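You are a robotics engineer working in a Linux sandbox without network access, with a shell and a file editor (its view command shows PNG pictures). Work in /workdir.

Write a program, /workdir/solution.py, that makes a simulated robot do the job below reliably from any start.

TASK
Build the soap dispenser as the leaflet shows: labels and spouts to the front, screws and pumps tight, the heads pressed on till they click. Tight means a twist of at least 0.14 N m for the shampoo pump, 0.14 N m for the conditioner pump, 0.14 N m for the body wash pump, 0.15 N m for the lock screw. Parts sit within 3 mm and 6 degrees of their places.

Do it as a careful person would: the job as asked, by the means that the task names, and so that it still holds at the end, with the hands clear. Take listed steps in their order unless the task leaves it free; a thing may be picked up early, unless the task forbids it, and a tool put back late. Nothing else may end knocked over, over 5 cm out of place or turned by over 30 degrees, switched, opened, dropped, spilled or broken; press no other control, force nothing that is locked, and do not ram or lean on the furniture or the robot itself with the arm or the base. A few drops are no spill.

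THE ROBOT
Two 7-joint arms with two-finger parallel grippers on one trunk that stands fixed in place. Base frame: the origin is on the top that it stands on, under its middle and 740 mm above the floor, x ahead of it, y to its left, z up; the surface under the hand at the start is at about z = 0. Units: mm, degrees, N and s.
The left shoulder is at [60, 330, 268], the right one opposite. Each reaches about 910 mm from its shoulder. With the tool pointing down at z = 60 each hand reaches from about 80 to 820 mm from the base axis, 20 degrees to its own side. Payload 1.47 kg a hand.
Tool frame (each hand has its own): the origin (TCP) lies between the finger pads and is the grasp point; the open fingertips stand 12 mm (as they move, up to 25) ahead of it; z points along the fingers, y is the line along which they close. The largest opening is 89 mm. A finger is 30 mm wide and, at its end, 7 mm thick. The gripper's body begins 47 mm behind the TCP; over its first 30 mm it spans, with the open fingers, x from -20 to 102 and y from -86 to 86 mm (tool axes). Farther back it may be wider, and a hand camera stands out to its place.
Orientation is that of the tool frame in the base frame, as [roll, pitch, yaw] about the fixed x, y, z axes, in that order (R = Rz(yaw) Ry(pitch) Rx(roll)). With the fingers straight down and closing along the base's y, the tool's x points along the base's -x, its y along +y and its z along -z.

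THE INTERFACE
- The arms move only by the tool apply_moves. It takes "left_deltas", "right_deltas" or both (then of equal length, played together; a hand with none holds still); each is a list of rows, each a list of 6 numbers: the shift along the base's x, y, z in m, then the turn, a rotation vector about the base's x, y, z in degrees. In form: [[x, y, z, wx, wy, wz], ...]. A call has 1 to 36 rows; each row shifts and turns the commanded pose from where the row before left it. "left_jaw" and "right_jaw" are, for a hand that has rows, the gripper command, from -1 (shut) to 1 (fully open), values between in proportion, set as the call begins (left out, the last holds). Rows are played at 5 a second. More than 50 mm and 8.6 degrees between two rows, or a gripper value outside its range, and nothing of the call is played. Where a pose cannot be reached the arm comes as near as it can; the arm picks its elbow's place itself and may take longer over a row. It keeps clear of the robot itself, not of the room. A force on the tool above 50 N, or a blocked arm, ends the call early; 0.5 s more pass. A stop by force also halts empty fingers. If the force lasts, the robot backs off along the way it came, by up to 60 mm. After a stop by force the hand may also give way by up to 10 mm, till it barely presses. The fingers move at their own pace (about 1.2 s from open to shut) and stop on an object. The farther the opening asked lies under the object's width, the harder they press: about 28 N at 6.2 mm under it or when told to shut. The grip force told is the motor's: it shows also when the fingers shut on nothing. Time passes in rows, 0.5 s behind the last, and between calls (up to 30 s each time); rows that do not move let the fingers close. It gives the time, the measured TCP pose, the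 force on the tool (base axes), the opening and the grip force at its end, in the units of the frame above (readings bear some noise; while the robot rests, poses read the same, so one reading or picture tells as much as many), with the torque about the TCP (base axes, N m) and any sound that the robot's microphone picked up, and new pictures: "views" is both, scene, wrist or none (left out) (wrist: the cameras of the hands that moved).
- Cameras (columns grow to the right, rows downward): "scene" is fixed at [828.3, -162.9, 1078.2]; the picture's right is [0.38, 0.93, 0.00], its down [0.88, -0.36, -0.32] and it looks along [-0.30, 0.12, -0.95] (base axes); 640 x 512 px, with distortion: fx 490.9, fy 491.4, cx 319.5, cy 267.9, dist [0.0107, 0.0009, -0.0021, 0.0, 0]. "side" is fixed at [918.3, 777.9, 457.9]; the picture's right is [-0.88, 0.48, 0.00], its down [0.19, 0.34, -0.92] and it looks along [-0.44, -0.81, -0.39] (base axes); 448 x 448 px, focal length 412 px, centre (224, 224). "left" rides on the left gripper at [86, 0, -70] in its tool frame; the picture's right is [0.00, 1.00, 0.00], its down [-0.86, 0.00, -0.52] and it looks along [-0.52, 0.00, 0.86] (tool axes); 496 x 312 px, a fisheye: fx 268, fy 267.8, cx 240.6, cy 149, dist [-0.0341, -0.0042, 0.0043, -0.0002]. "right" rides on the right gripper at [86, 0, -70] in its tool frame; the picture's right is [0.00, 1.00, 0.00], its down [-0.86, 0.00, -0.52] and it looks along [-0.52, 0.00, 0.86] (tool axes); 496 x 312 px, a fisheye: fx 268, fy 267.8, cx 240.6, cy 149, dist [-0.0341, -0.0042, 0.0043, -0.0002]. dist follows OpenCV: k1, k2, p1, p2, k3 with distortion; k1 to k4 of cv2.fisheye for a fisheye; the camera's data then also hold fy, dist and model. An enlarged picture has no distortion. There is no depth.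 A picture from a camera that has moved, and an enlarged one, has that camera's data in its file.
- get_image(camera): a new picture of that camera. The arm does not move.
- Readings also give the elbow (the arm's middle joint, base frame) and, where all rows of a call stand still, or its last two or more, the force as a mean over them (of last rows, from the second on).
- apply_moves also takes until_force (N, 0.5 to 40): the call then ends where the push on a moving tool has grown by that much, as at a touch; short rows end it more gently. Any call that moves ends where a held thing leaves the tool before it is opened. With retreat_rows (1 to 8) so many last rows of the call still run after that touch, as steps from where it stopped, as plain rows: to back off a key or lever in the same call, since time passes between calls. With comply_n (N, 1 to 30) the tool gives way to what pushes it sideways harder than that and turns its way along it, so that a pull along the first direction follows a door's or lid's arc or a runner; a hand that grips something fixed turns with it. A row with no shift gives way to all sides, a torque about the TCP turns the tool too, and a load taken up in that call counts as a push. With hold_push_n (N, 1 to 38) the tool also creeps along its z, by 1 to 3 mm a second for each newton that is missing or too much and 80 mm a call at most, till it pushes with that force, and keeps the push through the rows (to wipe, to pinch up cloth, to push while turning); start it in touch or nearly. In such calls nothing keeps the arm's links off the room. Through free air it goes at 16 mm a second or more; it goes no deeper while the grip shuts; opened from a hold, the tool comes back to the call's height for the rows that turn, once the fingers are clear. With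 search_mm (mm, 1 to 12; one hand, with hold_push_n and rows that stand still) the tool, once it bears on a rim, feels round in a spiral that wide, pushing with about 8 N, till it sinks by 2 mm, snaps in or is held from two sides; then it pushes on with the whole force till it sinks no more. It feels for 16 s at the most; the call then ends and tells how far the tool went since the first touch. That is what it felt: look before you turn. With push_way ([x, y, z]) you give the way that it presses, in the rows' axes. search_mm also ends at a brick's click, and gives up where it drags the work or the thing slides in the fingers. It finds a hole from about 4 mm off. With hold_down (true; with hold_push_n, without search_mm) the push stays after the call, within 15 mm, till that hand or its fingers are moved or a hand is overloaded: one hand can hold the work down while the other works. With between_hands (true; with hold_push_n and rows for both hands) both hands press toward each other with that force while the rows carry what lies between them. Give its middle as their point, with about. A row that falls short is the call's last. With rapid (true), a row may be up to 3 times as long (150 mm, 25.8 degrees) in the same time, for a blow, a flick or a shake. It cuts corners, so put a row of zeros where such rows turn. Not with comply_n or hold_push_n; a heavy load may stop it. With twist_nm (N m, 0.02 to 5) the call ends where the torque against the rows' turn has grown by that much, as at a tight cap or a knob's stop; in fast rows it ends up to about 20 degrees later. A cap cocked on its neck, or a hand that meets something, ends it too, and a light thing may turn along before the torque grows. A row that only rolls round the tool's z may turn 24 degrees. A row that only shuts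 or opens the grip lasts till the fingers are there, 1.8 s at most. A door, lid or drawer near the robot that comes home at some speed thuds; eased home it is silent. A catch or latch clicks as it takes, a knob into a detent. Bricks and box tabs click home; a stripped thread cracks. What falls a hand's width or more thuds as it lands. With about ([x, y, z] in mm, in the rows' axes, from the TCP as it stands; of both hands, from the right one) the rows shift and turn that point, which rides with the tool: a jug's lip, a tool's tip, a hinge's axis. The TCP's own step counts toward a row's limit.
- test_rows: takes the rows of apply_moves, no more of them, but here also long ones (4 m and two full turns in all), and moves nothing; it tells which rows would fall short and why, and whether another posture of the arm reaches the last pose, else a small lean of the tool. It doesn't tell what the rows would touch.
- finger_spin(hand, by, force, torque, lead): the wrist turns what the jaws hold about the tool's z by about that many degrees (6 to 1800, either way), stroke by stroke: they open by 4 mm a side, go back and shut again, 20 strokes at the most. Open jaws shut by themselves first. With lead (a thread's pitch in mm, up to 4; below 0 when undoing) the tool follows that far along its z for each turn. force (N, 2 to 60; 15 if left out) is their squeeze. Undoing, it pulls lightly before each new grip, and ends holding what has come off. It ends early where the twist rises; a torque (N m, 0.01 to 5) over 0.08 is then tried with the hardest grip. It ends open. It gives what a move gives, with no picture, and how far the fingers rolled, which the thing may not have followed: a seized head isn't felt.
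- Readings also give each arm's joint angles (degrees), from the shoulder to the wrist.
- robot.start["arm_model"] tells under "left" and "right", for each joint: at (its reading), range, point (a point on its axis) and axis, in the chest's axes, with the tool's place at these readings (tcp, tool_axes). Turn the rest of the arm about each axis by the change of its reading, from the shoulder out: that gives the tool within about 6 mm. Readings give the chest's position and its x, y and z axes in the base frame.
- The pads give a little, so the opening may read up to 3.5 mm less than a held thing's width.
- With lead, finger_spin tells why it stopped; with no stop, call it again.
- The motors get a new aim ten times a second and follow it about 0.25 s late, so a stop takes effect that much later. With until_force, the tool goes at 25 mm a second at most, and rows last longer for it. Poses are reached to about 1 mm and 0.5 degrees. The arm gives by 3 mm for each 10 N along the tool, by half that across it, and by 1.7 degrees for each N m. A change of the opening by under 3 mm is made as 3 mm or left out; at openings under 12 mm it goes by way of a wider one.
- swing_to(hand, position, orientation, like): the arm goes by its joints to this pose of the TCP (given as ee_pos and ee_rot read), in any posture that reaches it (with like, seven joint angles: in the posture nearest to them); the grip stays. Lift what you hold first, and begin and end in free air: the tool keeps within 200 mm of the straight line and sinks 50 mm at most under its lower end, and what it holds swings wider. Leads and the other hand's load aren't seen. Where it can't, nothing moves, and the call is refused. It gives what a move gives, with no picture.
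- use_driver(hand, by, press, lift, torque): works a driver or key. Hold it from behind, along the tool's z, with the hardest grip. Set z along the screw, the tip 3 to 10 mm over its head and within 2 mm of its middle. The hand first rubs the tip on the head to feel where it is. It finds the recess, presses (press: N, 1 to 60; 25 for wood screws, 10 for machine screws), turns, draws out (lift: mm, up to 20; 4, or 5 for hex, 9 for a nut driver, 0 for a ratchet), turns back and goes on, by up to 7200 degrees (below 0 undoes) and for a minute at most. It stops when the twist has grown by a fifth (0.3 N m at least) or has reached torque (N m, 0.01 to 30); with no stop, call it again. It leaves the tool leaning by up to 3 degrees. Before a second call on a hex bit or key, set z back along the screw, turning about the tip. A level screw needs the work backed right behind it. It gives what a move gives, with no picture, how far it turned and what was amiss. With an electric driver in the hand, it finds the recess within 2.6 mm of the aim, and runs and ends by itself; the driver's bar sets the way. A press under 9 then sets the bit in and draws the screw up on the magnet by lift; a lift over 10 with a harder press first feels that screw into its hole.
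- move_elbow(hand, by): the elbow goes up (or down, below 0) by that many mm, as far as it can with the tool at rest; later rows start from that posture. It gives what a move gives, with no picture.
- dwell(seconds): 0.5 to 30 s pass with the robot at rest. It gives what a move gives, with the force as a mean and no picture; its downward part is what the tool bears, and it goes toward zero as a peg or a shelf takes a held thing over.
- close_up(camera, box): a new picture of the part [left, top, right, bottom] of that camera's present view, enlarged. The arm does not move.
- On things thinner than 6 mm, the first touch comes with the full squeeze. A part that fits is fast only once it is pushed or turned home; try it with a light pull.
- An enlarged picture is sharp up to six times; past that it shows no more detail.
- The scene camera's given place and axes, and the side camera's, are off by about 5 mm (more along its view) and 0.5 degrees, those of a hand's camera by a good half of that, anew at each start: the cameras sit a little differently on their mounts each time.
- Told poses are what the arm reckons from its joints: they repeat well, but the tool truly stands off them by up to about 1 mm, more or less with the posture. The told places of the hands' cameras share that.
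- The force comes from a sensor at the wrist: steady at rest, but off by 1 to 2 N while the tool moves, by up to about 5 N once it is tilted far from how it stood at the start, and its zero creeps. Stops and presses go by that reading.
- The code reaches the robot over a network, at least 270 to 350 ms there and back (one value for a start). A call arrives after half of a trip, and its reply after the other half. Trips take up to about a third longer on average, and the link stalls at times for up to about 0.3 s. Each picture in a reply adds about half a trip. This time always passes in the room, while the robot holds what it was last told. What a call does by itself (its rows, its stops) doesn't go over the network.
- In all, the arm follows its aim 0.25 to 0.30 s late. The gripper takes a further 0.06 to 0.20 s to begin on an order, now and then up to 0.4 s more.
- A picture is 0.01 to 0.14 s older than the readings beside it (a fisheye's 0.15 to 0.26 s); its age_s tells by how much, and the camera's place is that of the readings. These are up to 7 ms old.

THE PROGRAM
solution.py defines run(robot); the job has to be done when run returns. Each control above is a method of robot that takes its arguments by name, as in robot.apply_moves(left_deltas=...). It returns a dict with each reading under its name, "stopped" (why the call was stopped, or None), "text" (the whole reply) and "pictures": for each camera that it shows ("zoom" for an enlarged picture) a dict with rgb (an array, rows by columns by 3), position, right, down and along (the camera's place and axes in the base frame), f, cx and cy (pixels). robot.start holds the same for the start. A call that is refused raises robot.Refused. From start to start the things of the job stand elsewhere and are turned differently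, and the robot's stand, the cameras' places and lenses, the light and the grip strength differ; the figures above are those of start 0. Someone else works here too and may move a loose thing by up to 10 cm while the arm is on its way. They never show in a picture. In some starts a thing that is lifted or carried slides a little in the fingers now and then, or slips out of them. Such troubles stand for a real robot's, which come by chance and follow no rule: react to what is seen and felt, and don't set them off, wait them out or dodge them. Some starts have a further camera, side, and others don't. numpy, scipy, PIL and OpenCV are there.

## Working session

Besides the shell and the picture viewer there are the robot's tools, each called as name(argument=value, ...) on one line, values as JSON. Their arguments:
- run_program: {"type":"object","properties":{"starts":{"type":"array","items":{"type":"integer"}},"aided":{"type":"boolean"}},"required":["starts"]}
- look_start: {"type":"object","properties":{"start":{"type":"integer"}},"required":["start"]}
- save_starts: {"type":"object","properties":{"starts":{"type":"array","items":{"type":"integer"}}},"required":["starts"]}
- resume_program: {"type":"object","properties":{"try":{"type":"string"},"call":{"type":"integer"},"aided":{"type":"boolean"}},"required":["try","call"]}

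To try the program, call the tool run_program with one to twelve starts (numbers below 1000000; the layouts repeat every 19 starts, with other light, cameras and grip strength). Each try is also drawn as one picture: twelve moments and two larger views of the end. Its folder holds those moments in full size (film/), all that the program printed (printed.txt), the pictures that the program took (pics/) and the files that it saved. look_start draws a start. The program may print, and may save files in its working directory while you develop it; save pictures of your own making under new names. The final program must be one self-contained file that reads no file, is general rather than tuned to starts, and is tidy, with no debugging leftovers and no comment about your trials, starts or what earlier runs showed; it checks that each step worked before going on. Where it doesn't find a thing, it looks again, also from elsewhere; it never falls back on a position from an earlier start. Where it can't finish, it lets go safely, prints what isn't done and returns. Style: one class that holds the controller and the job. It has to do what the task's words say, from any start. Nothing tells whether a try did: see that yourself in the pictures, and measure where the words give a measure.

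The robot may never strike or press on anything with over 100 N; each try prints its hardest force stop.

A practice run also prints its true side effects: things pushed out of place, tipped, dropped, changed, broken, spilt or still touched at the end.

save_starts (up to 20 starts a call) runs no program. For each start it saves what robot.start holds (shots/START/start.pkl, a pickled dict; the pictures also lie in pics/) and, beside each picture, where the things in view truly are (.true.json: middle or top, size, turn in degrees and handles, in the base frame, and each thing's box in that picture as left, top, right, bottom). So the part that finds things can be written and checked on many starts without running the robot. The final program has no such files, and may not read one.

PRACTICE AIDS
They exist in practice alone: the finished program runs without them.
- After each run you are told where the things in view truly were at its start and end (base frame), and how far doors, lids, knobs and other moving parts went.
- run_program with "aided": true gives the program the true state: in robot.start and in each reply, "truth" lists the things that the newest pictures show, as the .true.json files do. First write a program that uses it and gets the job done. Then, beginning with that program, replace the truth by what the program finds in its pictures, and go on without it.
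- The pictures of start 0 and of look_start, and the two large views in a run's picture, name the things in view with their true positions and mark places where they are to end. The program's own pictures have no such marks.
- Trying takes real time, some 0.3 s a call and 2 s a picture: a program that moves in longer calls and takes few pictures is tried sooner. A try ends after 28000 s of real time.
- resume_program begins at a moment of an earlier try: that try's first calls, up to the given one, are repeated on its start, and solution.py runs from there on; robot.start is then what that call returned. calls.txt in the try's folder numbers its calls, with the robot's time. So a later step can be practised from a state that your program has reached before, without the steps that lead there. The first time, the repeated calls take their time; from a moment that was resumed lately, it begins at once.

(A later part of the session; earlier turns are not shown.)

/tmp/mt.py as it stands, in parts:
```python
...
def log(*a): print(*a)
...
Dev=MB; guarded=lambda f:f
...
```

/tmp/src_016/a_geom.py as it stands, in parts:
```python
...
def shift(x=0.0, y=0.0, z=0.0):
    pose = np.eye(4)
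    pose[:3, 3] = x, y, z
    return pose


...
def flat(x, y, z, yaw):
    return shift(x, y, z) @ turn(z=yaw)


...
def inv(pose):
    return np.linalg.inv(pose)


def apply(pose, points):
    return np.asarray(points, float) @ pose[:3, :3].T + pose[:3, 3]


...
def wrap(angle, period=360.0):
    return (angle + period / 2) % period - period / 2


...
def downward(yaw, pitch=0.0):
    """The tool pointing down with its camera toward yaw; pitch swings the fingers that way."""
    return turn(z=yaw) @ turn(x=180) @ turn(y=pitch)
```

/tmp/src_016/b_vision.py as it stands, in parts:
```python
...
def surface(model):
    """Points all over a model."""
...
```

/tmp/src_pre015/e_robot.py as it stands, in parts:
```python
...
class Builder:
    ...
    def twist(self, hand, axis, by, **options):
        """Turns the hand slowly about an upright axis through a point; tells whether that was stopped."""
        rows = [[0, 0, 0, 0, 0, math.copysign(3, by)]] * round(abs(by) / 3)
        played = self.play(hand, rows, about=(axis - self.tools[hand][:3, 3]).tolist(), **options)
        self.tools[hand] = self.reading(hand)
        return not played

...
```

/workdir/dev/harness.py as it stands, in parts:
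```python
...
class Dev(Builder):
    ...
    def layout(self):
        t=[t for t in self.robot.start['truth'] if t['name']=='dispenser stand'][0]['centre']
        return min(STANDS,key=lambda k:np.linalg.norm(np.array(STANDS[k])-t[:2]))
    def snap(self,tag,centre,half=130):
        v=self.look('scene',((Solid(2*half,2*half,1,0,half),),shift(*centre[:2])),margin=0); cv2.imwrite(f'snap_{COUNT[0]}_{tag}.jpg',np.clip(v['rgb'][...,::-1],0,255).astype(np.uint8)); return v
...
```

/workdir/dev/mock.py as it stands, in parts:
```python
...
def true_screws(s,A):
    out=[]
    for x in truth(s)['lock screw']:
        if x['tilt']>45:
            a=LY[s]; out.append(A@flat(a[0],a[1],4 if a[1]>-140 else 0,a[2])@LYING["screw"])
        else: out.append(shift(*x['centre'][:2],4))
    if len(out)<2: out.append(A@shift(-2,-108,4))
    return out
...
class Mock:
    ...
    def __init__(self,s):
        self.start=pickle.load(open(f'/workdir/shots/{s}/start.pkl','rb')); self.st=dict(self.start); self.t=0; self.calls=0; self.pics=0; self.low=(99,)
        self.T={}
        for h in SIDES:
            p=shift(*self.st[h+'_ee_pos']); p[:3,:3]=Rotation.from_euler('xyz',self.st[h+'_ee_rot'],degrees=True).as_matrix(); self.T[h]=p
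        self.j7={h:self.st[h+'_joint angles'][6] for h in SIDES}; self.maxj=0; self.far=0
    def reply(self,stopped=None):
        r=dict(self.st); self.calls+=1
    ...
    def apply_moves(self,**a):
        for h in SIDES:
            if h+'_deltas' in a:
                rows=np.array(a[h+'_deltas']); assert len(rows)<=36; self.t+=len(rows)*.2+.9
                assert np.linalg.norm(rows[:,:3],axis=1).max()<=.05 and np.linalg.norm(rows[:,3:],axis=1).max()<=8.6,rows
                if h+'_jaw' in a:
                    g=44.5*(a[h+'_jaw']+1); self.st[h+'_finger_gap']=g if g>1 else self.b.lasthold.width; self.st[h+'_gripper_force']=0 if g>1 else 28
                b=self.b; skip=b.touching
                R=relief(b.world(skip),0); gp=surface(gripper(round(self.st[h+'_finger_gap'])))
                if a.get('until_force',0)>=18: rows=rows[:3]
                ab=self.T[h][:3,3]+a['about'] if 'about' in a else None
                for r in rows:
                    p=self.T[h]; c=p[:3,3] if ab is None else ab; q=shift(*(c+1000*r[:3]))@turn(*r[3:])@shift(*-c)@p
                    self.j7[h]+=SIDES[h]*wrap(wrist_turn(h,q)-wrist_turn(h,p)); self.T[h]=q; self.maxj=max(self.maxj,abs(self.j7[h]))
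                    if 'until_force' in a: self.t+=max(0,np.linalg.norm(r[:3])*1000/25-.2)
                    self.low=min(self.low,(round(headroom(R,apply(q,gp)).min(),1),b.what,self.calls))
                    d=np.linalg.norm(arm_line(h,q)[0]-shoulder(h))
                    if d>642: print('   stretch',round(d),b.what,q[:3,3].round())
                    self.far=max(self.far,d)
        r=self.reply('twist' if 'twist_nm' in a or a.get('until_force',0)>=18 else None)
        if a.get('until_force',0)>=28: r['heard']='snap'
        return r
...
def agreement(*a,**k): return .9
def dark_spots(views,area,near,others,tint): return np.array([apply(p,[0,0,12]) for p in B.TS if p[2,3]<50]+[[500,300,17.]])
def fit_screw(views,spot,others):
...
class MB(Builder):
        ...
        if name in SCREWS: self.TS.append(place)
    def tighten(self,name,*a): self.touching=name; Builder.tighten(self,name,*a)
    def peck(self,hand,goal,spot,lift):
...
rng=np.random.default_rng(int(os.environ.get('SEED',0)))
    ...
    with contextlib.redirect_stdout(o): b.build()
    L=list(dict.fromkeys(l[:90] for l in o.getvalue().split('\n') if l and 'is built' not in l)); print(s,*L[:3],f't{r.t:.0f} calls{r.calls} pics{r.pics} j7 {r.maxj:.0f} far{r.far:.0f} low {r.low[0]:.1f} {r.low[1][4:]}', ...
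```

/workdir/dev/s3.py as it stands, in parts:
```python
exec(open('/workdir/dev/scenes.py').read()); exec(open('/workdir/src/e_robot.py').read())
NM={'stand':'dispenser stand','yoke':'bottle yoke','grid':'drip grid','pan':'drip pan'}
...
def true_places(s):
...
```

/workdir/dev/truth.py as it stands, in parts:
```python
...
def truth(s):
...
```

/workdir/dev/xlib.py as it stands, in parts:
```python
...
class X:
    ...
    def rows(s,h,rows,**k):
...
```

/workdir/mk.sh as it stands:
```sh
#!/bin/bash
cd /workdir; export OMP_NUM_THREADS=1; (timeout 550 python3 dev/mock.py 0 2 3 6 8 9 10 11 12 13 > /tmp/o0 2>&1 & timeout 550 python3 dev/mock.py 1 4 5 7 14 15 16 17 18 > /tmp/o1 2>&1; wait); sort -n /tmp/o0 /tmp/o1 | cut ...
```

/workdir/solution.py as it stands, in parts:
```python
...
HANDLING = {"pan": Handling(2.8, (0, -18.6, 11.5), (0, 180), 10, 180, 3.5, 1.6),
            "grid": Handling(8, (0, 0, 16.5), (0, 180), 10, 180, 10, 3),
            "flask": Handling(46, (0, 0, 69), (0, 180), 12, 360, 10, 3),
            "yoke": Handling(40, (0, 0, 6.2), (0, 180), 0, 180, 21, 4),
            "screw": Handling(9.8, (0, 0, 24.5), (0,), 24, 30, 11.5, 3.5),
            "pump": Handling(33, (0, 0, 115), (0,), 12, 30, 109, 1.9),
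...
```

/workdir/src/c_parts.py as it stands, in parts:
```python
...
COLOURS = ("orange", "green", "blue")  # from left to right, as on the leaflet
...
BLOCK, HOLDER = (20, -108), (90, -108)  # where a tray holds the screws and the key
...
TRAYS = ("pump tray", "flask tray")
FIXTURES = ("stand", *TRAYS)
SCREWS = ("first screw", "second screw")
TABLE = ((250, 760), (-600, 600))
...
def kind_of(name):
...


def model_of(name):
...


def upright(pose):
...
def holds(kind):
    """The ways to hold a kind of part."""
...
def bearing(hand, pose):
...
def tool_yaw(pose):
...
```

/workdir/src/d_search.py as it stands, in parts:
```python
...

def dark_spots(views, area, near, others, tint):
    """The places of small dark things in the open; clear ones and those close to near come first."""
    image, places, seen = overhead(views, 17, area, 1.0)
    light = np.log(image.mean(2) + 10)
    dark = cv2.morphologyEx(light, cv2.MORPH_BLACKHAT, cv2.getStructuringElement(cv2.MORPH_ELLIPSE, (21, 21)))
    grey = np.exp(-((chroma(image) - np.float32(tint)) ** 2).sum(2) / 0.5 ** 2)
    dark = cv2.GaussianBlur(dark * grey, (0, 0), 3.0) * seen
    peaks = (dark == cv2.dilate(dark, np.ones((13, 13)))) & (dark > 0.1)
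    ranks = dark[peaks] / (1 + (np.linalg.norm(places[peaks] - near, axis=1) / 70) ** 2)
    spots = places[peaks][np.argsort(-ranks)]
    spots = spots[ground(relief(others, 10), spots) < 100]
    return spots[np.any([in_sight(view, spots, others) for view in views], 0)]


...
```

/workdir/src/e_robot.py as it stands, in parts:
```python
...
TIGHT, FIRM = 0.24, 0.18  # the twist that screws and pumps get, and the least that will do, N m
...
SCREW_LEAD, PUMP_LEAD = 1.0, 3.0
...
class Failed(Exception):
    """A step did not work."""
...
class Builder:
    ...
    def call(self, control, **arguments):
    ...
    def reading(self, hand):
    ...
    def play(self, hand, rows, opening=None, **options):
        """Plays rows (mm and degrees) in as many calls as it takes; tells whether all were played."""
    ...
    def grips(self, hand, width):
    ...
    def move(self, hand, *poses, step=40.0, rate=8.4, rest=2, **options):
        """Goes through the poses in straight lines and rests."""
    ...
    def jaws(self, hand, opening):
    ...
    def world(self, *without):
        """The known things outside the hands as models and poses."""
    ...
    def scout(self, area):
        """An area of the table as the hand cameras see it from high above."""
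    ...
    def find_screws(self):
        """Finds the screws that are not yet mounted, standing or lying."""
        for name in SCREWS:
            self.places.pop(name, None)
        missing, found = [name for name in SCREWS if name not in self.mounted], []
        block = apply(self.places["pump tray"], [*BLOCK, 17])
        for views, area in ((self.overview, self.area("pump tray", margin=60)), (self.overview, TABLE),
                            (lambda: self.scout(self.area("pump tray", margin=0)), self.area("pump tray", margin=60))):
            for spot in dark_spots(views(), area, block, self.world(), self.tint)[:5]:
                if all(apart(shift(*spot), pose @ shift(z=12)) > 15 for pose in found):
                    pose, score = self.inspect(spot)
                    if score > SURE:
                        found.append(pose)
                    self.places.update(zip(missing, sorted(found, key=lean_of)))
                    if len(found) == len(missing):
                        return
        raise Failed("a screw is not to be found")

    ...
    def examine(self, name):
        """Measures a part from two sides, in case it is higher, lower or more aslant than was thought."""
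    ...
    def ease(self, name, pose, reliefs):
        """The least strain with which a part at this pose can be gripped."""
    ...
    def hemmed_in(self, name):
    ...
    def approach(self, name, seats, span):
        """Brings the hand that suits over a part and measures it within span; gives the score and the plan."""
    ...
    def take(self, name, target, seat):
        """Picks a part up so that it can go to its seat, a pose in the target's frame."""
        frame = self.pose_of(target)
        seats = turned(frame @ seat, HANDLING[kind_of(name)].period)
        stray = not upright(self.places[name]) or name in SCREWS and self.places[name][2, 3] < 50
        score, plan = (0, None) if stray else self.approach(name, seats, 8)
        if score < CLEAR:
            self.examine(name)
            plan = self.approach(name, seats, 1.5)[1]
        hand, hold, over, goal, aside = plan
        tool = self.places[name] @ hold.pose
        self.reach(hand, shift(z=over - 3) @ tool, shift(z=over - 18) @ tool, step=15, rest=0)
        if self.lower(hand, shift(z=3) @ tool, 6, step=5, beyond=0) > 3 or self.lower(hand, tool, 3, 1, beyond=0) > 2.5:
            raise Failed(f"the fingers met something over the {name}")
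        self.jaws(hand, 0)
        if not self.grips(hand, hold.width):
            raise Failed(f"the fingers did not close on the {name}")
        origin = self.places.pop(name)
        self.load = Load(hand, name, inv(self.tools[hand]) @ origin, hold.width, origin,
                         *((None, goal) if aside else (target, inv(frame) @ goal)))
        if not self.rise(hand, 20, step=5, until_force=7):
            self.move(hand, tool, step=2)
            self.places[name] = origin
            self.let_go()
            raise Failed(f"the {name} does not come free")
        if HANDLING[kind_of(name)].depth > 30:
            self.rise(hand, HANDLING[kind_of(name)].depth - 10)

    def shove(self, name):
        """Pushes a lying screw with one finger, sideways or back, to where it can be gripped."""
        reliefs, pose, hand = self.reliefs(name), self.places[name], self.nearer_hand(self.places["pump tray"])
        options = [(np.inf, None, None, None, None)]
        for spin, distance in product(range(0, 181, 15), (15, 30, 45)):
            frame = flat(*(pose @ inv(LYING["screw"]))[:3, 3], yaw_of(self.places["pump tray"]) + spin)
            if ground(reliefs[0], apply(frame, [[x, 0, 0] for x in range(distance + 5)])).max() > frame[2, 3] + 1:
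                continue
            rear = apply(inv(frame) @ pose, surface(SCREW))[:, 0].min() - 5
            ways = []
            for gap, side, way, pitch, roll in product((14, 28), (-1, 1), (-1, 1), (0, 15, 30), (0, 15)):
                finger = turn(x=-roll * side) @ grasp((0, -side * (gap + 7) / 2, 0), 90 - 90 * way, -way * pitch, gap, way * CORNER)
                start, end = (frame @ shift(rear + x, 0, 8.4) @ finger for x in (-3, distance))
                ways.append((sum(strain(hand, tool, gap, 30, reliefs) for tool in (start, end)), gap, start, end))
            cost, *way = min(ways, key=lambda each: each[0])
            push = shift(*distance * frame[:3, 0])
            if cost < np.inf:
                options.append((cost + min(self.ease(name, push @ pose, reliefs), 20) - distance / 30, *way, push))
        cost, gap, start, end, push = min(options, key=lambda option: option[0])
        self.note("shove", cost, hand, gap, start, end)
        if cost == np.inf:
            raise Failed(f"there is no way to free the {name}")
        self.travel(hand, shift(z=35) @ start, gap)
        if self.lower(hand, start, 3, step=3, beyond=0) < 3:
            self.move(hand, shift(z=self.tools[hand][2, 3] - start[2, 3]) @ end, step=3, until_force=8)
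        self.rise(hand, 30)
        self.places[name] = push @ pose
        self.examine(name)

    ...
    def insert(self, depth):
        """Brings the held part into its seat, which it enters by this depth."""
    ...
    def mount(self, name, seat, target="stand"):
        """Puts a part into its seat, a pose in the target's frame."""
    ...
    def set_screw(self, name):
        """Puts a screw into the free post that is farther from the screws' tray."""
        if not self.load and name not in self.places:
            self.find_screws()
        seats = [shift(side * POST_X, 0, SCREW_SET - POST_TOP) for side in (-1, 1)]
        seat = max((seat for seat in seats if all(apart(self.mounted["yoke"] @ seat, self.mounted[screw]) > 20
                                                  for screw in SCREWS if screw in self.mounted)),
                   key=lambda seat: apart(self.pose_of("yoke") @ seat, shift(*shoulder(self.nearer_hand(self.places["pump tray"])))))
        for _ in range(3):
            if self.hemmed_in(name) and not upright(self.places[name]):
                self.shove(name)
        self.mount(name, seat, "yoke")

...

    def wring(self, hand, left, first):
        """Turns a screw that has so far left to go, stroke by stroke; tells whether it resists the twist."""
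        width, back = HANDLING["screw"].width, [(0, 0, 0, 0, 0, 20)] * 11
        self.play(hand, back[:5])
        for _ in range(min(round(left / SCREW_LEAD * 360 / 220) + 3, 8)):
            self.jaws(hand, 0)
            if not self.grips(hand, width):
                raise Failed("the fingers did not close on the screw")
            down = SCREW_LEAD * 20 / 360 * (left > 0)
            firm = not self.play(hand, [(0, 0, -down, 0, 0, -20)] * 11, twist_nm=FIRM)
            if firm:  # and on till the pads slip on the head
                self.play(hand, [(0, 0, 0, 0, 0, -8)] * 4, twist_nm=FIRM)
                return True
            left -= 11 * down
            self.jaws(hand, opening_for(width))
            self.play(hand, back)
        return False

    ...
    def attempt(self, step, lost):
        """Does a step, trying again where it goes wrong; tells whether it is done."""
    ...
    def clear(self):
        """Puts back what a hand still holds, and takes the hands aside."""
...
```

View /tmp/m1.png

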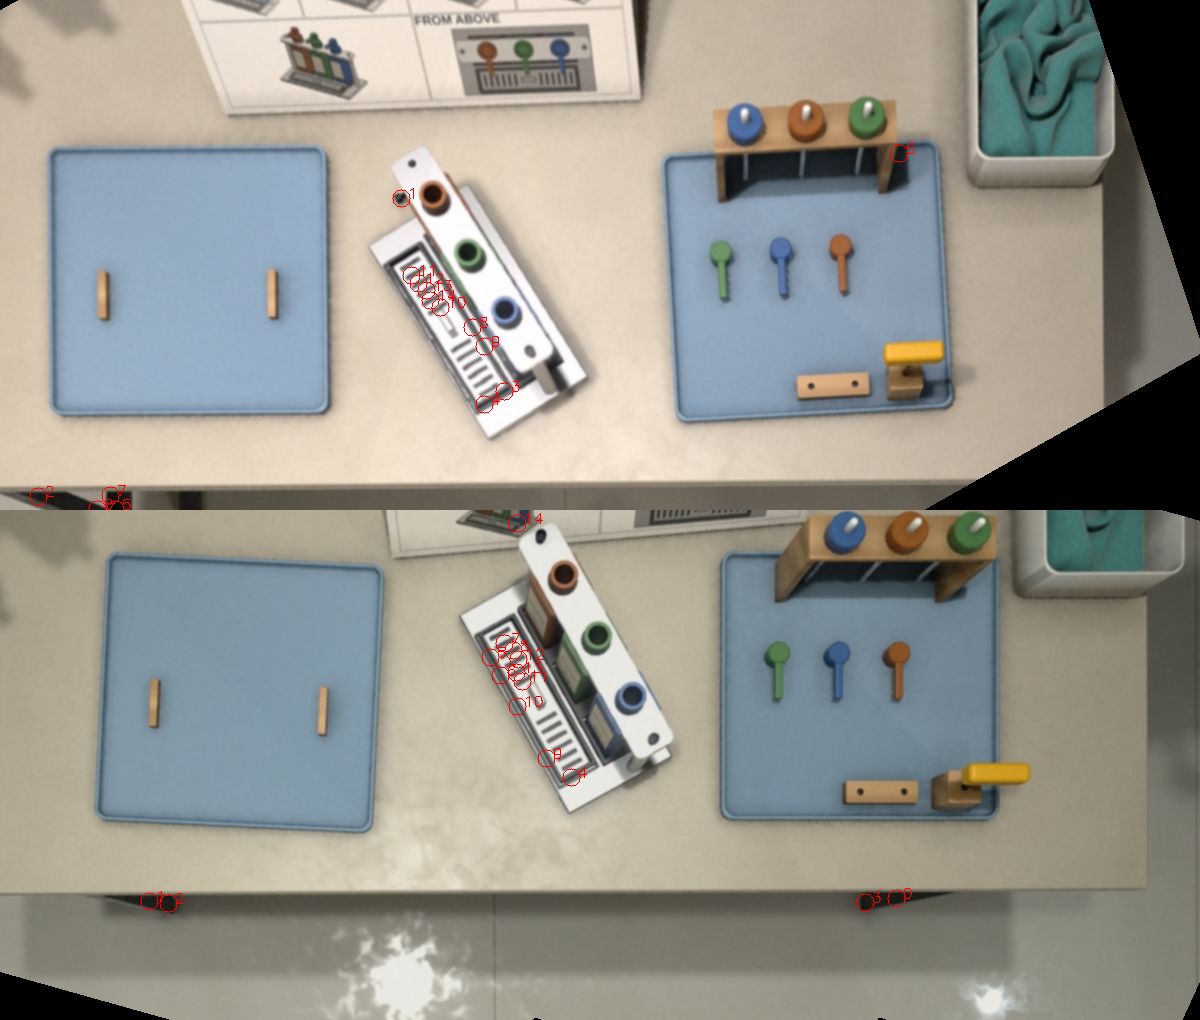

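```bash
cd /workdir; python3 - <<'E'
def sub(f,a,b):
    s=open(f).read(); assert s.count(a)==1,(a,s.count(a)); open(f,'w').write(s.replace(a,b))
R='src/e_robot.py'; D='src/d_search.py'
sub(D,'''def dark_spots(views, area, near, others, tint):
    """The places of small dark things in the open; clear ones and those close to near come first."""''','''def dark_spots(views, area, near, reach, others, tint):
    """The places of small dark things in the open; clear ones and those within reach of near come first."""''')
sub(D,'axis=1) / 70) ** 2)','axis=1) / reach) ** 2)')
sub(R,'''        block = apply(self.places["pump tray"], [*BLOCK, 17])
        for views, area in ((self.overview, self.area("pump tray", margin=60)), (self.overview, TABLE),
                            (lambda: self.scout(self.area("pump tray", margin=0)), self.area("pump tray", margin=60))):
            for spot in dark_spots(views(), area, block, self.world(), self.tint)[:5]:
''','''        block, area = apply(self.places["pump tray"], [*BLOCK, 17]), self.area(*FIXTURES, margin=45)
        from_above = partial(self.scout, self.area(*TRAYS, margin=0))
        for views, reach in ((self.overview, 70), (self.overview, 1000), (from_above, 70), (from_above, 1000)):
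            spots = dark_spots(views(), area, block, reach, self.world(), self.tint)
            for spot in spots[(np.abs(apply(inv(self.places["stand"]), spots))[:, :2] > (112, 56)).any(1)][:5]:
''')
sub('dev/mock.py','def dark_spots(views,area,near,others,tint)','def dark_spots(views,area,near,reach,others,tint)')
sub('dev/mock.py',"assert np.linalg.norm(rows[:,:3],axis=1).max()<=.05 and np.linalg.norm(rows[:,3:],axis=1).max()<=8.6,rows","assert np.linalg.norm(rows[:,:3],axis=1).max()<=.05 and np.linalg.norm(rows[:,3:],axis=1).max()<=(24 if not rows[:,3:5].any() else 8.6),rows")
sub('dev/mock.py',"r=self.reply('twist' if 'twist_nm' in a or","r=self.reply('twist' if 'twist_nm' in a and self.T[h][2,3]<148.5 or")
sub('dev/mock.py',"def tighten(self,name,*a): self.touching=name;","def tighten(self,name,*a): self.touching=name; self.lasthold=holds(kind_of(name))[0];")
E
grep -n "margin=45\|margin=60" src/e_robot.py | head -3; python3 - <<'E'
import sys; sys.path.insert(0,'/workdir')
exec(open('/workdir/dev/s3.py').read().split("if __name__")[0])
for s in (3,8,14,15,18,2,6,10,11,12):
    P=true_places(s); A=P['pump tray']; print(s,[apply(inv(A),x['centre']).round().tolist() for x in truth(s)['lock screw']], round(max(apply(P[k],surface(model_of(k)))[:,0].max() for k in FIXTURES)),[x['centre'][0] for x in truth(s)['lock screw']])
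E
./mk.sh
```

```text
380:        block, area = apply(self.places["pump tray"], [*BLOCK, 17]), self.area(*FIXTURES, margin=45)
3 [[43.0, -107.0, 16.0], [30.0, -159.0, 4.0]] 621 [592.0, 643.0]
8 [[41.0, -108.0, 16.0], [-3.0, -91.0, 8.0]] 622 [595.0, 578.0]
14 [[29.0, -91.0, 8.0]] 571 [516.0]
15 [[43.0, -108.0, 16.0], [-23.0, -99.0, 8.0]] 689 [654.0, 648.0]
18 [[44.0, -108.0, 16.0], [1.0, -126.0, 8.0]] 686 [636.0, 656.0]
2 [[41.0, -109.0, 16.0], [-5.0, -124.0, 8.0]] 624 [590.0, 607.0]
6 [[41.0, -108.0, 16.0], [2.0, -123.0, 16.0]] 672 [640.0, 653.0]
10 [[40.0, -122.0, 16.0], [-2.0, -108.0, 16.0]] 672 [645.0, 632.0]
11 [[41.0, -109.0, 16.0], [-15.0, -123.0, 16.0]] 671 [639.0, 655.0]
12 [[35.0, -122.0, 16.0], [-3.0, -108.0, 16.0]] 671 [657.0, 642.0]
0 tightening the first screw: the first screw does not turn tight tightening the second screw: the second screw does not turn tight Not done: tightening the second screw, the orange pump, the green pump, the blue pump, the t3397 calls1416 pics199 j7 167 far570
1 tightening the first screw: the first screw does not turn tight Not done: tightening the first screw, the orange pump, the green pump, the blue pump, the  t2921 calls1208 pics177 j7 181 far609 low -0.5 yoke  
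2 tightening the first screw: the first screw does not turn tight tightening the second screw: the second screw does not turn tight t1745 calls604 pics135 j7 165 far594 low -10.2 second screw  SHOVEl15g28d44/1.5 ss:l12/0.2+48.0*@[535. 280.]w24 ss:l45/3.3+22.7*
3 tightening the first screw: the first screw does not turn tight Not done: tightening the first screw, the orange pump, the green pump, the blue pump, the  t2981 calls1232 pics185 j7 161 far583 low -3.3 second screw  ss:l9/0.2+50.0*@[519. 400.]w24 ss:l45/3.5+
4 tightening the first screw: the first screw does not turn tight tightening the second screw: the second screw does not turn tight t1652 calls574 pics125 j7 162 far588 low -0.5 yoke  
5 tightening the second screw: the second screw does not turn tight Not done: tightening the second screw, the orange pump, the green pump, the blue pump, the t2919 calls1207 pics177 j7 167 far541 low -0.5 yoke  
6 tightening the second screw: the second screw does not turn tight Not done: tightening the second screw, the orange pump, the green pump, the blue pump, the t2912 calls1207 pics177 j7 162 far575 low -0.5 yoke  
7 t1204 calls376 pics105 j7 167 far628 low -0.5 yoke  
8 tightening the first screw: the first screw does not turn tight tightening the second screw: the second screw does not turn tight Not done: tightening the first screw, tightening the second screw, the orange pump, the gr t5251 calls2199 pics293 j7 142 far592
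9 tightening the second screw: the second screw does not turn tight t1690 calls587 pics127 j7 158 far608 low -0.5 yoke  
10 tightening the second screw: the second screw does not turn tight t1461 calls475 pics115 j7 180 far638 low -0.5 yoke  
11 tightening the first screw: the first screw does not turn tight tightening the second screw: the second screw does not turn tight Not done: tightening the first screw, tightening the second screw, the orange pump, the gr t5167 calls2170 pics285 j7 141 far61
12 tightening the second screw: the second screw does not turn tight Not done: tightening the second screw, the orange pump, the green pump, the blue pump, the t2918 calls1208 pics177 j7 160 far589 low -0.5 yoke  
13 tightening the first screw: the first screw does not turn tight tightening the second screw: the second screw does not turn tight Not done: tightening the first screw, tightening the second screw, the orange pump, the gr t5171 calls2170 pics285 j7 142 far62
14 tightening the second screw: the second screw does not turn tight t2064 calls730 pics152 j7 162 far529 low -3.3 second screw  SHOVEl30g28d44/4.2 ss:l0/0.0+49.6*@[ 317. -160.]w24 ss:r45/3.6+22.7*@[ 323. -170.]w9.8
15 tightening the second screw: the second screw does not turn tight t2314 calls836 pics162 j7 181 far640 low -3.3 second screw  ss:l0/0.2+48.7*@[567.  32.]w24 ss:r45/3.6+23.0*@[497.  21.]w9.8 oh:l10/0.2+3.3
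16 tightening the first screw: the first screw does not turn tight tightening the second screw: the second screw does not turn tight Not done: tightening the second screw, the orange pump, the green pump, the blue pump, the t3154 calls1309 pics187 j7 161 far60
17 tightening the first screw: the first screw does not turn tight tightening the second screw: the second screw does not turn tight Not done: tightening the first screw, tightening the second screw, the orange pump, the gr t5179 calls2171 pics285 j7 152 far61
18 t1315 calls412 pics117 j7 183 far638 low -5.0 second screw  SHOVEl21g28d44/2.4 SHOVEl21g28d29/0.7 ss:l0/0.1+47.9*@[571.   2.]w9.8 ss:l45/3.6+23.0*@[501.  12.]w9.8
```

```bash
cd /workdir; python3 - <<'E'
def sub(f,a,b):
    s=open(f).read(); assert s.count(a)==1,(a,s.count(a)); open(f,'w').write(s.replace(a,b))
sub('dev/mock.py',"'twist_nm' in a and self.T[h][2,3]<148.5 or","'twist_nm' in a and not rows[:,2].any() or")
sub('dev/mock.py',"self.T[h]=q; self.maxj=max(self.maxj,abs(self.j7[h]))","self.T[h]=q; self.maxj=max(self.maxj,abs(self.j7[h])); self.jw=b.what if abs(self.j7[h])==self.maxj else self.jw")
sub('dev/mock.py',"j7 {r.maxj:.0f} ","j7 {r.maxj:.0f} {r.jw[-12:]} ")
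sub('dev/mock.py',"self.maxj=0;","self.maxj=0; self.jw='';")
E
./mk.sh
```

```text
0 t1198 calls387 pics105 j7 140 ng the parts far576 low -0.5 yoke  
1 t1217 calls390 pics105 j7 181 second screw far609 low -0.5 yoke  
2 t1299 calls418 pics115 j7 141 second screw far581 low -10.2 second screw  SHOVEl15g28d44/1.5 ss:l12/0.2+48.0*@[535. 280.]w24 ss:l45/3.3+22.7*@[529. 290.]w9.8
3 t1280 calls414 pics113 j7 161 second screw far583 low -3.3 second screw  ss:l9/0.2+50.0*@[519. 400.]w24 ss:l45/3.5+22.9*@[481. 388.]w9.8
4 t1207 calls388 pics105 j7 155 ng the parts far564 low -0.5 yoke  
5 t1243 calls390 pics105 j7 167  first screw far597 low -0.5 yoke  
6 t1211 calls388 pics105 j7 162  first screw far585 low -0.5 yoke  
7 t1240 calls392 pics105 j7 167  first screw far628 low -0.5 yoke  
8 t1284 calls416 pics113 j7 142 ng the parts far592 low -3.3 second screw  ss:l0/0.0+47.4*@[554. 348.]w24 ss:l45/3.3+22.7*@[548. 337.]w9.8
9 t1232 calls393 pics105 j7 158 ng the parts far608 low -0.5 yoke  
10 t1256 calls390 pics105 j7 180  first screw far638 low -0.5 yoke  
11 t1217 calls389 pics105 j7 141 ng the parts far619 low -0.5 yoke  
12 t1234 calls391 pics105 j7 160  first screw far601 low -0.5 yoke  
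13 t1222 calls389 pics105 j7 142 ng the parts far621 low -0.5 yoke  
14 t1349 calls427 pics115 j7 162  first screw far529 low -3.3 second screw  SHOVEl30g28d44/4.2 ss:l0/0.0+49.6*@[ 317. -160.]w24 ss:r45/3.6+22.7*@[ 323. -170.]w9.8
15 t1350 calls425 pics113 j7 181  first screw far640 low -3.3 second screw  ss:l0/0.2+48.7*@[567.  32.]w24 ss:r45/3.6+23.0*@[497.  21.]w9.8 oh:l10/0.2+3.3
16 t1243 calls400 pics107 j7 140 ng the parts far602 low -0.5 orange head  oh:l0/0.0+21.2*@[562. 375.]w22 gh:l10/0.2+3.8
17 t1261 calls402 pics107 j7 152 ng the parts far611 low -0.5 green head  gh:l0/0.0+20.9*@[423. 197.]w22 bh:l10/0.2+3.7
18 t1351 calls428 pics117 j7 183  first screw far638 low -5.0 second screw  SHOVEl21g28d44/2.4 SHOVEl21g28d29/0.7 ss:l0/0.1+47.9*@[571.   2.]w9.8 ss:l45/3.6+23.0*@[501.  12.]w9.8
```

```bash
cd /workdir; sed -i 's/self.play(hand, back\[:5\])/self.play(hand, back[:6])/' src/e_robot.py; grep -E "pump tray|inspect|SHOVE|find key|FAILED" runs/016_start97/log.txt | grep -v "fit[0-9]* inspect" | head -14 | cut -c1-130; cat > /tmp/sh.py <<'E'
exec(open('/workdir/dev/mock.py').read().split("if __name__=='__main__':\n  for s")[0])
s=int(sys.argv[1]); rng=np.random.default_rng(1)
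import io,contextlib
for k in range(int(sys.argv[2])):
    r=Mock(s); B=b=MB(r); r.b=b; b.plans=[]; b.TP=true_places(s); A=b.TP['pump tray']
    b.places={k:v for k,v in b.TP.items() if k not in('pan','grid','yoke') and 'flask' not in k or 'tray' in k}
    b.mounted={'yoke':shift(0,20,115),**{c+' flask':shift((k-1)*62,20,10) for k,c in enumerate(COLOURS)},'first screw':shift(104,20,109.5)}
    p=[p for p in true_screws(s,A) if not upright(p)][0]; e=rng.normal(0,1,3)*(.7,.7,4); m=apply(p,[0,0,12])
    p=shift(*m)@flat(e[0],e[1],0,e[2])@shift(*-m)@p; b.TS=[p]; b.places['second screw']=p
    try: b.set_screw('second screw'); res='ok'
    except Failed as f: res=str(f)
    print(s,e.round(1),res,' '.join(b.plans)[:150],flush=True)
E
OMP_NUM_THREADS=1 timeout 500 python3 /tmp/sh.py 2 8
```

```text
[6 129] find pump tray [486.16 313.39   0.    91.34   0.  ] [0.75 0.69 0.54 0.52]
[25 430] find key [590.63 400.54   4.    91.22   0.  ] [0.66 0.54 0.52 0.44]
[25 434] find key [590.58 400.36   4.    91.94   0.  ] [0.67 0.55 0.48 0.45]
[163 1645]   fit39 pump tray [482.45 309.48   0.    90.81   0.  ] d [ 0.57  0.8   0.    0.    0.   -0.11] score 0.64
[163 1655] inspect [605.73 307.35   8.07  81.99  82.  ] 0.48
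[167 1697]   fit41 pump tray [482.47 308.97   0.    91.06   0.  ] d [-0.51 -0.01  0.    0.    0.    0.25] score 0.67
[167 1704] inspect [589.36 353.3   16.     0.     0.  ] 0.74
[171 1742]   fit43 pump tray [482.42 308.89   0.    91.12   0.  ] d [-0.08  0.05  0.    0.    0.    0.06] score 0.69
[171 1751] inspect [589.34 353.48  16.     0.     0.  ] 0.76
[192 1947] SHOVE (inf, 'left', None) []
[192 1947] FAILED the second screw there is no way to free the second screw
[198 1999] find pump tray [483.4  309.06   0.    90.96   0.  ] [0.83 0.79 0.48 0.33]
[198 2006] find key [590.57 400.49   4.    91.08   0.  ] [0.66 0.64 0.57 0.52]
[198 2007] find key [590.57 400.49   4.    91.08   0.  ] [0.66 0.66 0.57 0.54]
2 [0.2 0.6 1.3] ok SHOVEl15g28d44/1.4 ss:l12/0.2+48.0*@[535. 280.]w24 ss:l45/3.3+22.7*@[529. 290.]w9.8 ss:l0/0.0+0.0
2 [-0.9  0.6  1.8] there is no way to free the second screw 
2 [-0.4  0.4  1.5] ok SHOVEl0g28d44/1.6 ss:l12/0.2+48.0*@[535. 280.]w24 ss:l45/3.3+22.7*@[529. 290.]w9.8 ss:l0/0.0+0.0
2 [0.2 0.  2.2] ok SHOVEl15g28d44/1.5 ss:l12/0.2+48.0*@[535. 280.]w24 ss:l45/3.3+22.7*@[529. 290.]w9.8 ss:l0/0.0+0.0
2 [-0.5 -0.1 -1.9] there is no way to free the second screw 
2 [ 0.4  0.  -1.2] ok SHOVEl0g28d44/1.4 ss:l12/0.2+48.0*@[535. 280.]w24 ss:l45/3.3+22.7*@[529. 290.]w9.8 ss:l0/0.0+0.0
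2 [-0.5 -0.2  0. ] there is no way to free the second screw 
2 [-0.2  0.9  4. ] ok SHOVEl15g28d44/1.8 ss:l12/0.3+48.0*@[535. 280.]w24 ss:l45/3.3+22.7*@[529. 290.]w9.8 ss:l0/0.0+0.0
```

```bash
cd /workdir; python3 - <<'E'
def sub(f,a,b):
    s=open(f).read(); assert s.count(a)==1,(a,s.count(a)); open(f,'w').write(s.replace(a,b))
R='src/e_robot.py'
sub(R,'''        for spin, distance in product(range(0, 181, 15), (15, 30, 45)):''','''        for spin, distance, aside in product(range(0, 181, 15), (15, 30, 45), (0, -1, 1, -2, 2)):''')
sub(R,'frame @ shift(rear + x, 0, 8.4) @ finger','frame @ shift(rear + x, aside, 8.4) @ finger')
sub(R,'self.ease(name, push @ pose, reliefs), 20) - distance / 30, *way, push))','self.ease(name, push @ pose, reliefs), 20) - distance / 30 + abs(aside) / 4,\n                                *way, push))')
E
export OMP_NUM_THREADS=1; (time timeout 560 python3 /tmp/sh.py 2 6) > /tmp/o0 2>&1 & (timeout 270 python3 /tmp/sh.py 18 3; timeout 270 python3 /tmp/sh.py 14 3) > /tmp/o1 2>&1; wait; cat /tmp/o0 /tmp/o1
```

```text
2 [0.2 0.6 1.3] ok SHOVEl15g28d44/1.4 ss:l12/0.2+48.0*@[535. 280.]w24 ss:l45/3.3+22.7*@[529. 290.]w9.8 ss:l0/0.0+0.0
2 [-0.9  0.6  1.8] ok SHOVEl15g28d44/1.7 ss:l12/0.2+48.0*@[535. 280.]w24 ss:l45/3.3+22.7*@[529. 290.]w9.8 ss:l0/0.0+0.0
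2 [-0.4  0.4  1.5] ok SHOVEl0g28d44/1.6 ss:l12/0.2+48.0*@[535. 280.]w24 ss:l45/3.3+22.7*@[529. 290.]w9.8 ss:l0/0.0+0.0
2 [0.2 0.  2.2] ok SHOVEl15g28d44/1.5 ss:l12/0.2+48.0*@[535. 280.]w24 ss:l45/3.3+22.7*@[529. 290.]w9.8 ss:l0/0.0+0.0
2 [-0.5 -0.1 -1.9] ok SHOVEl0g28d44/1.7 ss:l12/0.2+48.0*@[535. 280.]w24 ss:l45/3.3+22.7*@[529. 290.]w9.8 ss:l0/0.0+0.0
2 [ 0.4  0.  -1.2] ok SHOVEl0g28d44/1.4 ss:l12/0.2+48.0*@[535. 280.]w24 ss:l45/3.3+22.7*@[529. 290.]w9.8 ss:l0/0.0+0.0

real	4m46.195s
user	4m38.953s
sys	0m2.941s
18 [0.2 0.6 1.3] ok SHOVEl15g28d44/2.3 SHOVEl15g14d44/-0.2 ss:l0/0.1+47.8*@[571.   2.]w9.8 ss:l45/3.6+23.0*@[501.  12.]w9.8 ss:r0/0.0+0.0
18 [-0.9  0.6  1.8] there is no way to grip the second screw SHOVEl15g28d44/4.0 ss:l106/inf+1.4
18 [-0.4  0.4  1.5] there is no way to grip the second screw SHOVEl15g28d44/2.2 ss:l106/inf+1.4
14 [0.2 0.6 1.3] ok SHOVEl30g28d44/4.1 ss:l0/0.0+49.6*@[ 317. -160.]w24 ss:r45/3.6+22.7*@[ 323. -170.]w9.8 ss:l0/0.0+0.0
14 [-0.9  0.6  1.8] ok SHOVEl30g28d44/3.9 ss:l0/0.0+49.6*@[ 317. -160.]w24 ss:r45/3.6+22.7*@[ 323. -170.]w9.8 ss:l0/0.0+0.0
14 [-0.4  0.4  1.5] ok SHOVEl30g28d44/3.8 ss:l0/0.0+49.6*@[ 317. -160.]w24 ss:r45/3.6+22.7*@[ 323. -170.]w9.8 ss:l0/0.0+0.0
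```

```bash
cd /workdir; python3 - <<'E'
def sub(f,a,b):
    s=open(f).read(); assert s.count(a)==1,(a,s.count(a)); open(f,'w').write(s.replace(a,b))
R='src/e_robot.py'
sub(R,'''        for _ in range(3):
            if self.hemmed_in(name) and not upright(self.places[name]):
                self.shove(name)
        self.mount(name, seat, "yoke")''','''        self.mount(name, seat, "yoke")''')
sub(R,'''            self.examine(name)
            plan = self.approach(name, seats, 1.5)[1]''','''            self.examine(name)
            for _ in range(3):
                if name in SCREWS and not upright(self.places[name]) and self.hemmed_in(name):
                    self.shove(name)
            plan = self.approach(name, seats, 1.5)[1]''')
E
cat > dev/t9.py <<'E'
class T9(Dev):
    lastleft=99; probe=True; fallback=False
    def wring(self,hand,left,first):
        if not first and left>2.5 and left>self.lastleft-1: self.fallback=True; log('WRING STALLED')
        self.lastleft=left
        if self.fallback and left>1:
            self.call('finger_spin',hand=hand,by=1150,lead=min(left/3,1),force=60,torque=.2); self.tools[hand]=self.reading(hand); return False
        firm=Dev.wring(self,hand,left,first)
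        if firm and self.probe:
            self.probe=False; out=[]
            def stroke(way,t,n=5):
                self.jaws(hand,20); self.move(hand,shift(*self.tools[hand][:3,3])@downward(bearing(hand,self.tools[hand])),rest=0); self.jaws(hand,0)
                y=tool_yaw(self.tools[hand]); z=self.state[hand+'_torque'][2]
                ok=self.play(hand,[(0,0,0,0,0,4*way)]*n,twist_nm=t); out.append((way,t,'free' if ok else 'STOP',round(wrap(tool_yaw(self.tools[hand])-y)),round(self.state[hand+'_torque'][2]-z,2)))
            for t in(.2,.23,.27): stroke(-1,t,8)
            for t in(.1,.15,.19): stroke(1,t,8)
            log('LADDER',out)
            self.jaws(hand,20); self.move(hand,shift(*self.tools[hand][:3,3])@downward(bearing(hand,self.tools[hand])),rest=0)
            firm=Dev.wring(self,hand,0,False)
        return firm
    def build(self,skip=()):
        steps=[s for s in self.steps() if not any(w in s.what for w in skip)]; bad=[]
        while steps:
            step=min((s for s in steps if s.stage==steps[0].stage),key=lambda s:self.hemmed_in(s.part)); steps.remove(step)
            try: ok=self.attempt(step,False)
            except Exception: log(traceback.format_exc()); ok=False
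            if not ok:
                bad.append(step.what)
                if step.stage==1 or step.stage==5: break
                try: self.clear()
                except Exception: log(traceback.format_exc())
                if self.load: break
                w=step.what.split()
                if 'screw' in step.what: steps=[s for s in steps if ' '.join(w[-2:]) not in s.what]
                if 'pump' in step.what: steps=[s for s in steps if w[-2]+' head' not in s.what]
                if 'flask' in step.what: steps=[s for s in steps if w[-2]+' ' not in s.what]
        self.clear(); print('BAD',bad,[s.what for s in steps]); log('END',bad)
@guarded
def run(robot):
    b=T9(robot); log('LAYOUT',b.layout()); b.cap=2100; b.build()
    b.snap('end',b.places['stand'][:3,3])
E
cat /tmp/mt.py | head -30
```

```text
src=open('/workdir/dev/mock.py').read().split("if __name__=='__main__':\n  for s")[0]; exec(src)
def log(*a): print(*a)
def xyzw(p): return np.round([*p[:3,3],yaw_of(p),lean_of(p)])
import traceback
Dev=MB; guarded=lambda f:f
exec(open('/workdir/dev/t7.py').read())
for s in map(int,sys.argv[1:]):
    r=Mock(s); B=b=T7(r); r.b=b; b.plans=[]; b.TP=true_places(s); b.TS=true_screws(s,b.TP['pump tray']); b.rng=np.random.default_rng(s)
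    b.drops=['orange flask','green pump']
    _t=MB.take
    def take(self,name,*a):
        d=self.drops; self.drops={}; _t(self,name,*a); self.drops=d; self.TP[name]=fallen(self,name) if name in d else self.TP.get(name)
    MB.take=take
    _p=MB.play
    def play(self,hand,rows,opening=None,**k):
        x=Builder.play(self,hand,rows,opening,**k); return x
    b.build(('head','orange pump','blue pump')); MB.take=_t; print(s,r.t,b.plans)
```

```bash
cd /workdir; python3 - <<'E'
R='src/e_robot.py'
s=open(R).read(); a=s.index('    def wring('); b=s.index('    def tighten(')
s=s[:a]+'''    def wring(self, hand, left, first):
        """Turns a screw that has so far left to go, stroke by stroke; tells whether it resists the twist."""
        width, stroke = HANDLING["screw"].width, SCREW_LEAD * 220 / 360
        for count in range(min(round(left / stroke) + 3, 8)):
            self.jaws(hand, width + 5.5)
            self.play(hand, [(0, 0, 0, 0, 0, 20)] * (11 if count else 6))
            self.jaws(hand, 0)
            if not self.grips(hand, width):
                raise Failed("the fingers did not close on the screw")
            down = stroke * (left - count * stroke > 1)
            if not self.play(hand, [(0, 0, -down / 11, 0, 0, -20)] * 11, twist_nm=FIRM):
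                firm = "torque" in self.state["stopped"]
                self.play(hand, [(0, 0, 0, 0, 0, -8)] * 4, twist_nm=FIRM)  # on till the pads slip on the head
                return firm
        return False

'''+s[b:]
open(R,'w').write(s)
E
sed -i "s/r=self.reply('twist' if/r=self.reply('torque' if/" dev/mock.py
cat > /tmp/mt.py <<'E'
src=open('/workdir/dev/mock.py').read().split("if __name__=='__main__':\n  for s")[0]; exec(src)
def log(*a): print(*a)
import traceback
Dev=MB; guarded=lambda f:f
exec(open('/workdir/dev/t9.py').read())
for s in map(int,sys.argv[1:]):
    r=Mock(s); B=b=T9(r); r.b=b; b.plans=[]; b.TP=true_places(s); b.TS=true_screws(s,b.TP['pump tray']); b.build(); print(s,r.t,r.low,r.maxj)
E
export OMP_NUM_THREADS=1; python3 /tmp/mt.py 18 > /tmp/o0 2>&1 & python3 /tmp/mt.py 3 > /tmp/o1 2>&1; wait; cat /tmp/o0 /tmp/o1 | cut -c1-250; ./build.sh dev/t9.py; python3 -m pyflakes solution.py | head
```

```text
LADDER [(-1, 0.2, 'STOP', -32, 0.0), (-1, 0.23, 'STOP', -32, 0.0), (-1, 0.27, 'STOP', -32, 0.0), (1, 0.1, 'STOP', 32, 0.0), (1, 0.15, 'STOP', 32, 0.0), (1, 0.19, 'STOP', 32, 0.0)]
BAD [] []
END []
18 1389.4000000000015 (np.float64(-5.0), 'the second screw', 130) 163.49853573823185
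LADDER [(-1, 0.2, 'STOP', -32, 0.0), (-1, 0.23, 'STOP', -32, 0.0), (-1, 0.27, 'STOP', -32, 0.0), (1, 0.1, 'STOP', 32, 0.0), (1, 0.15, 'STOP', 32, 0.0), (1, 0.19, 'STOP', 32, 0.0)]
BAD [] []
END []
3 1317.4000000000015 (np.float64(-3.3), 'the second screw', 133) 157.1
python3.13: No module named pyflakes
```

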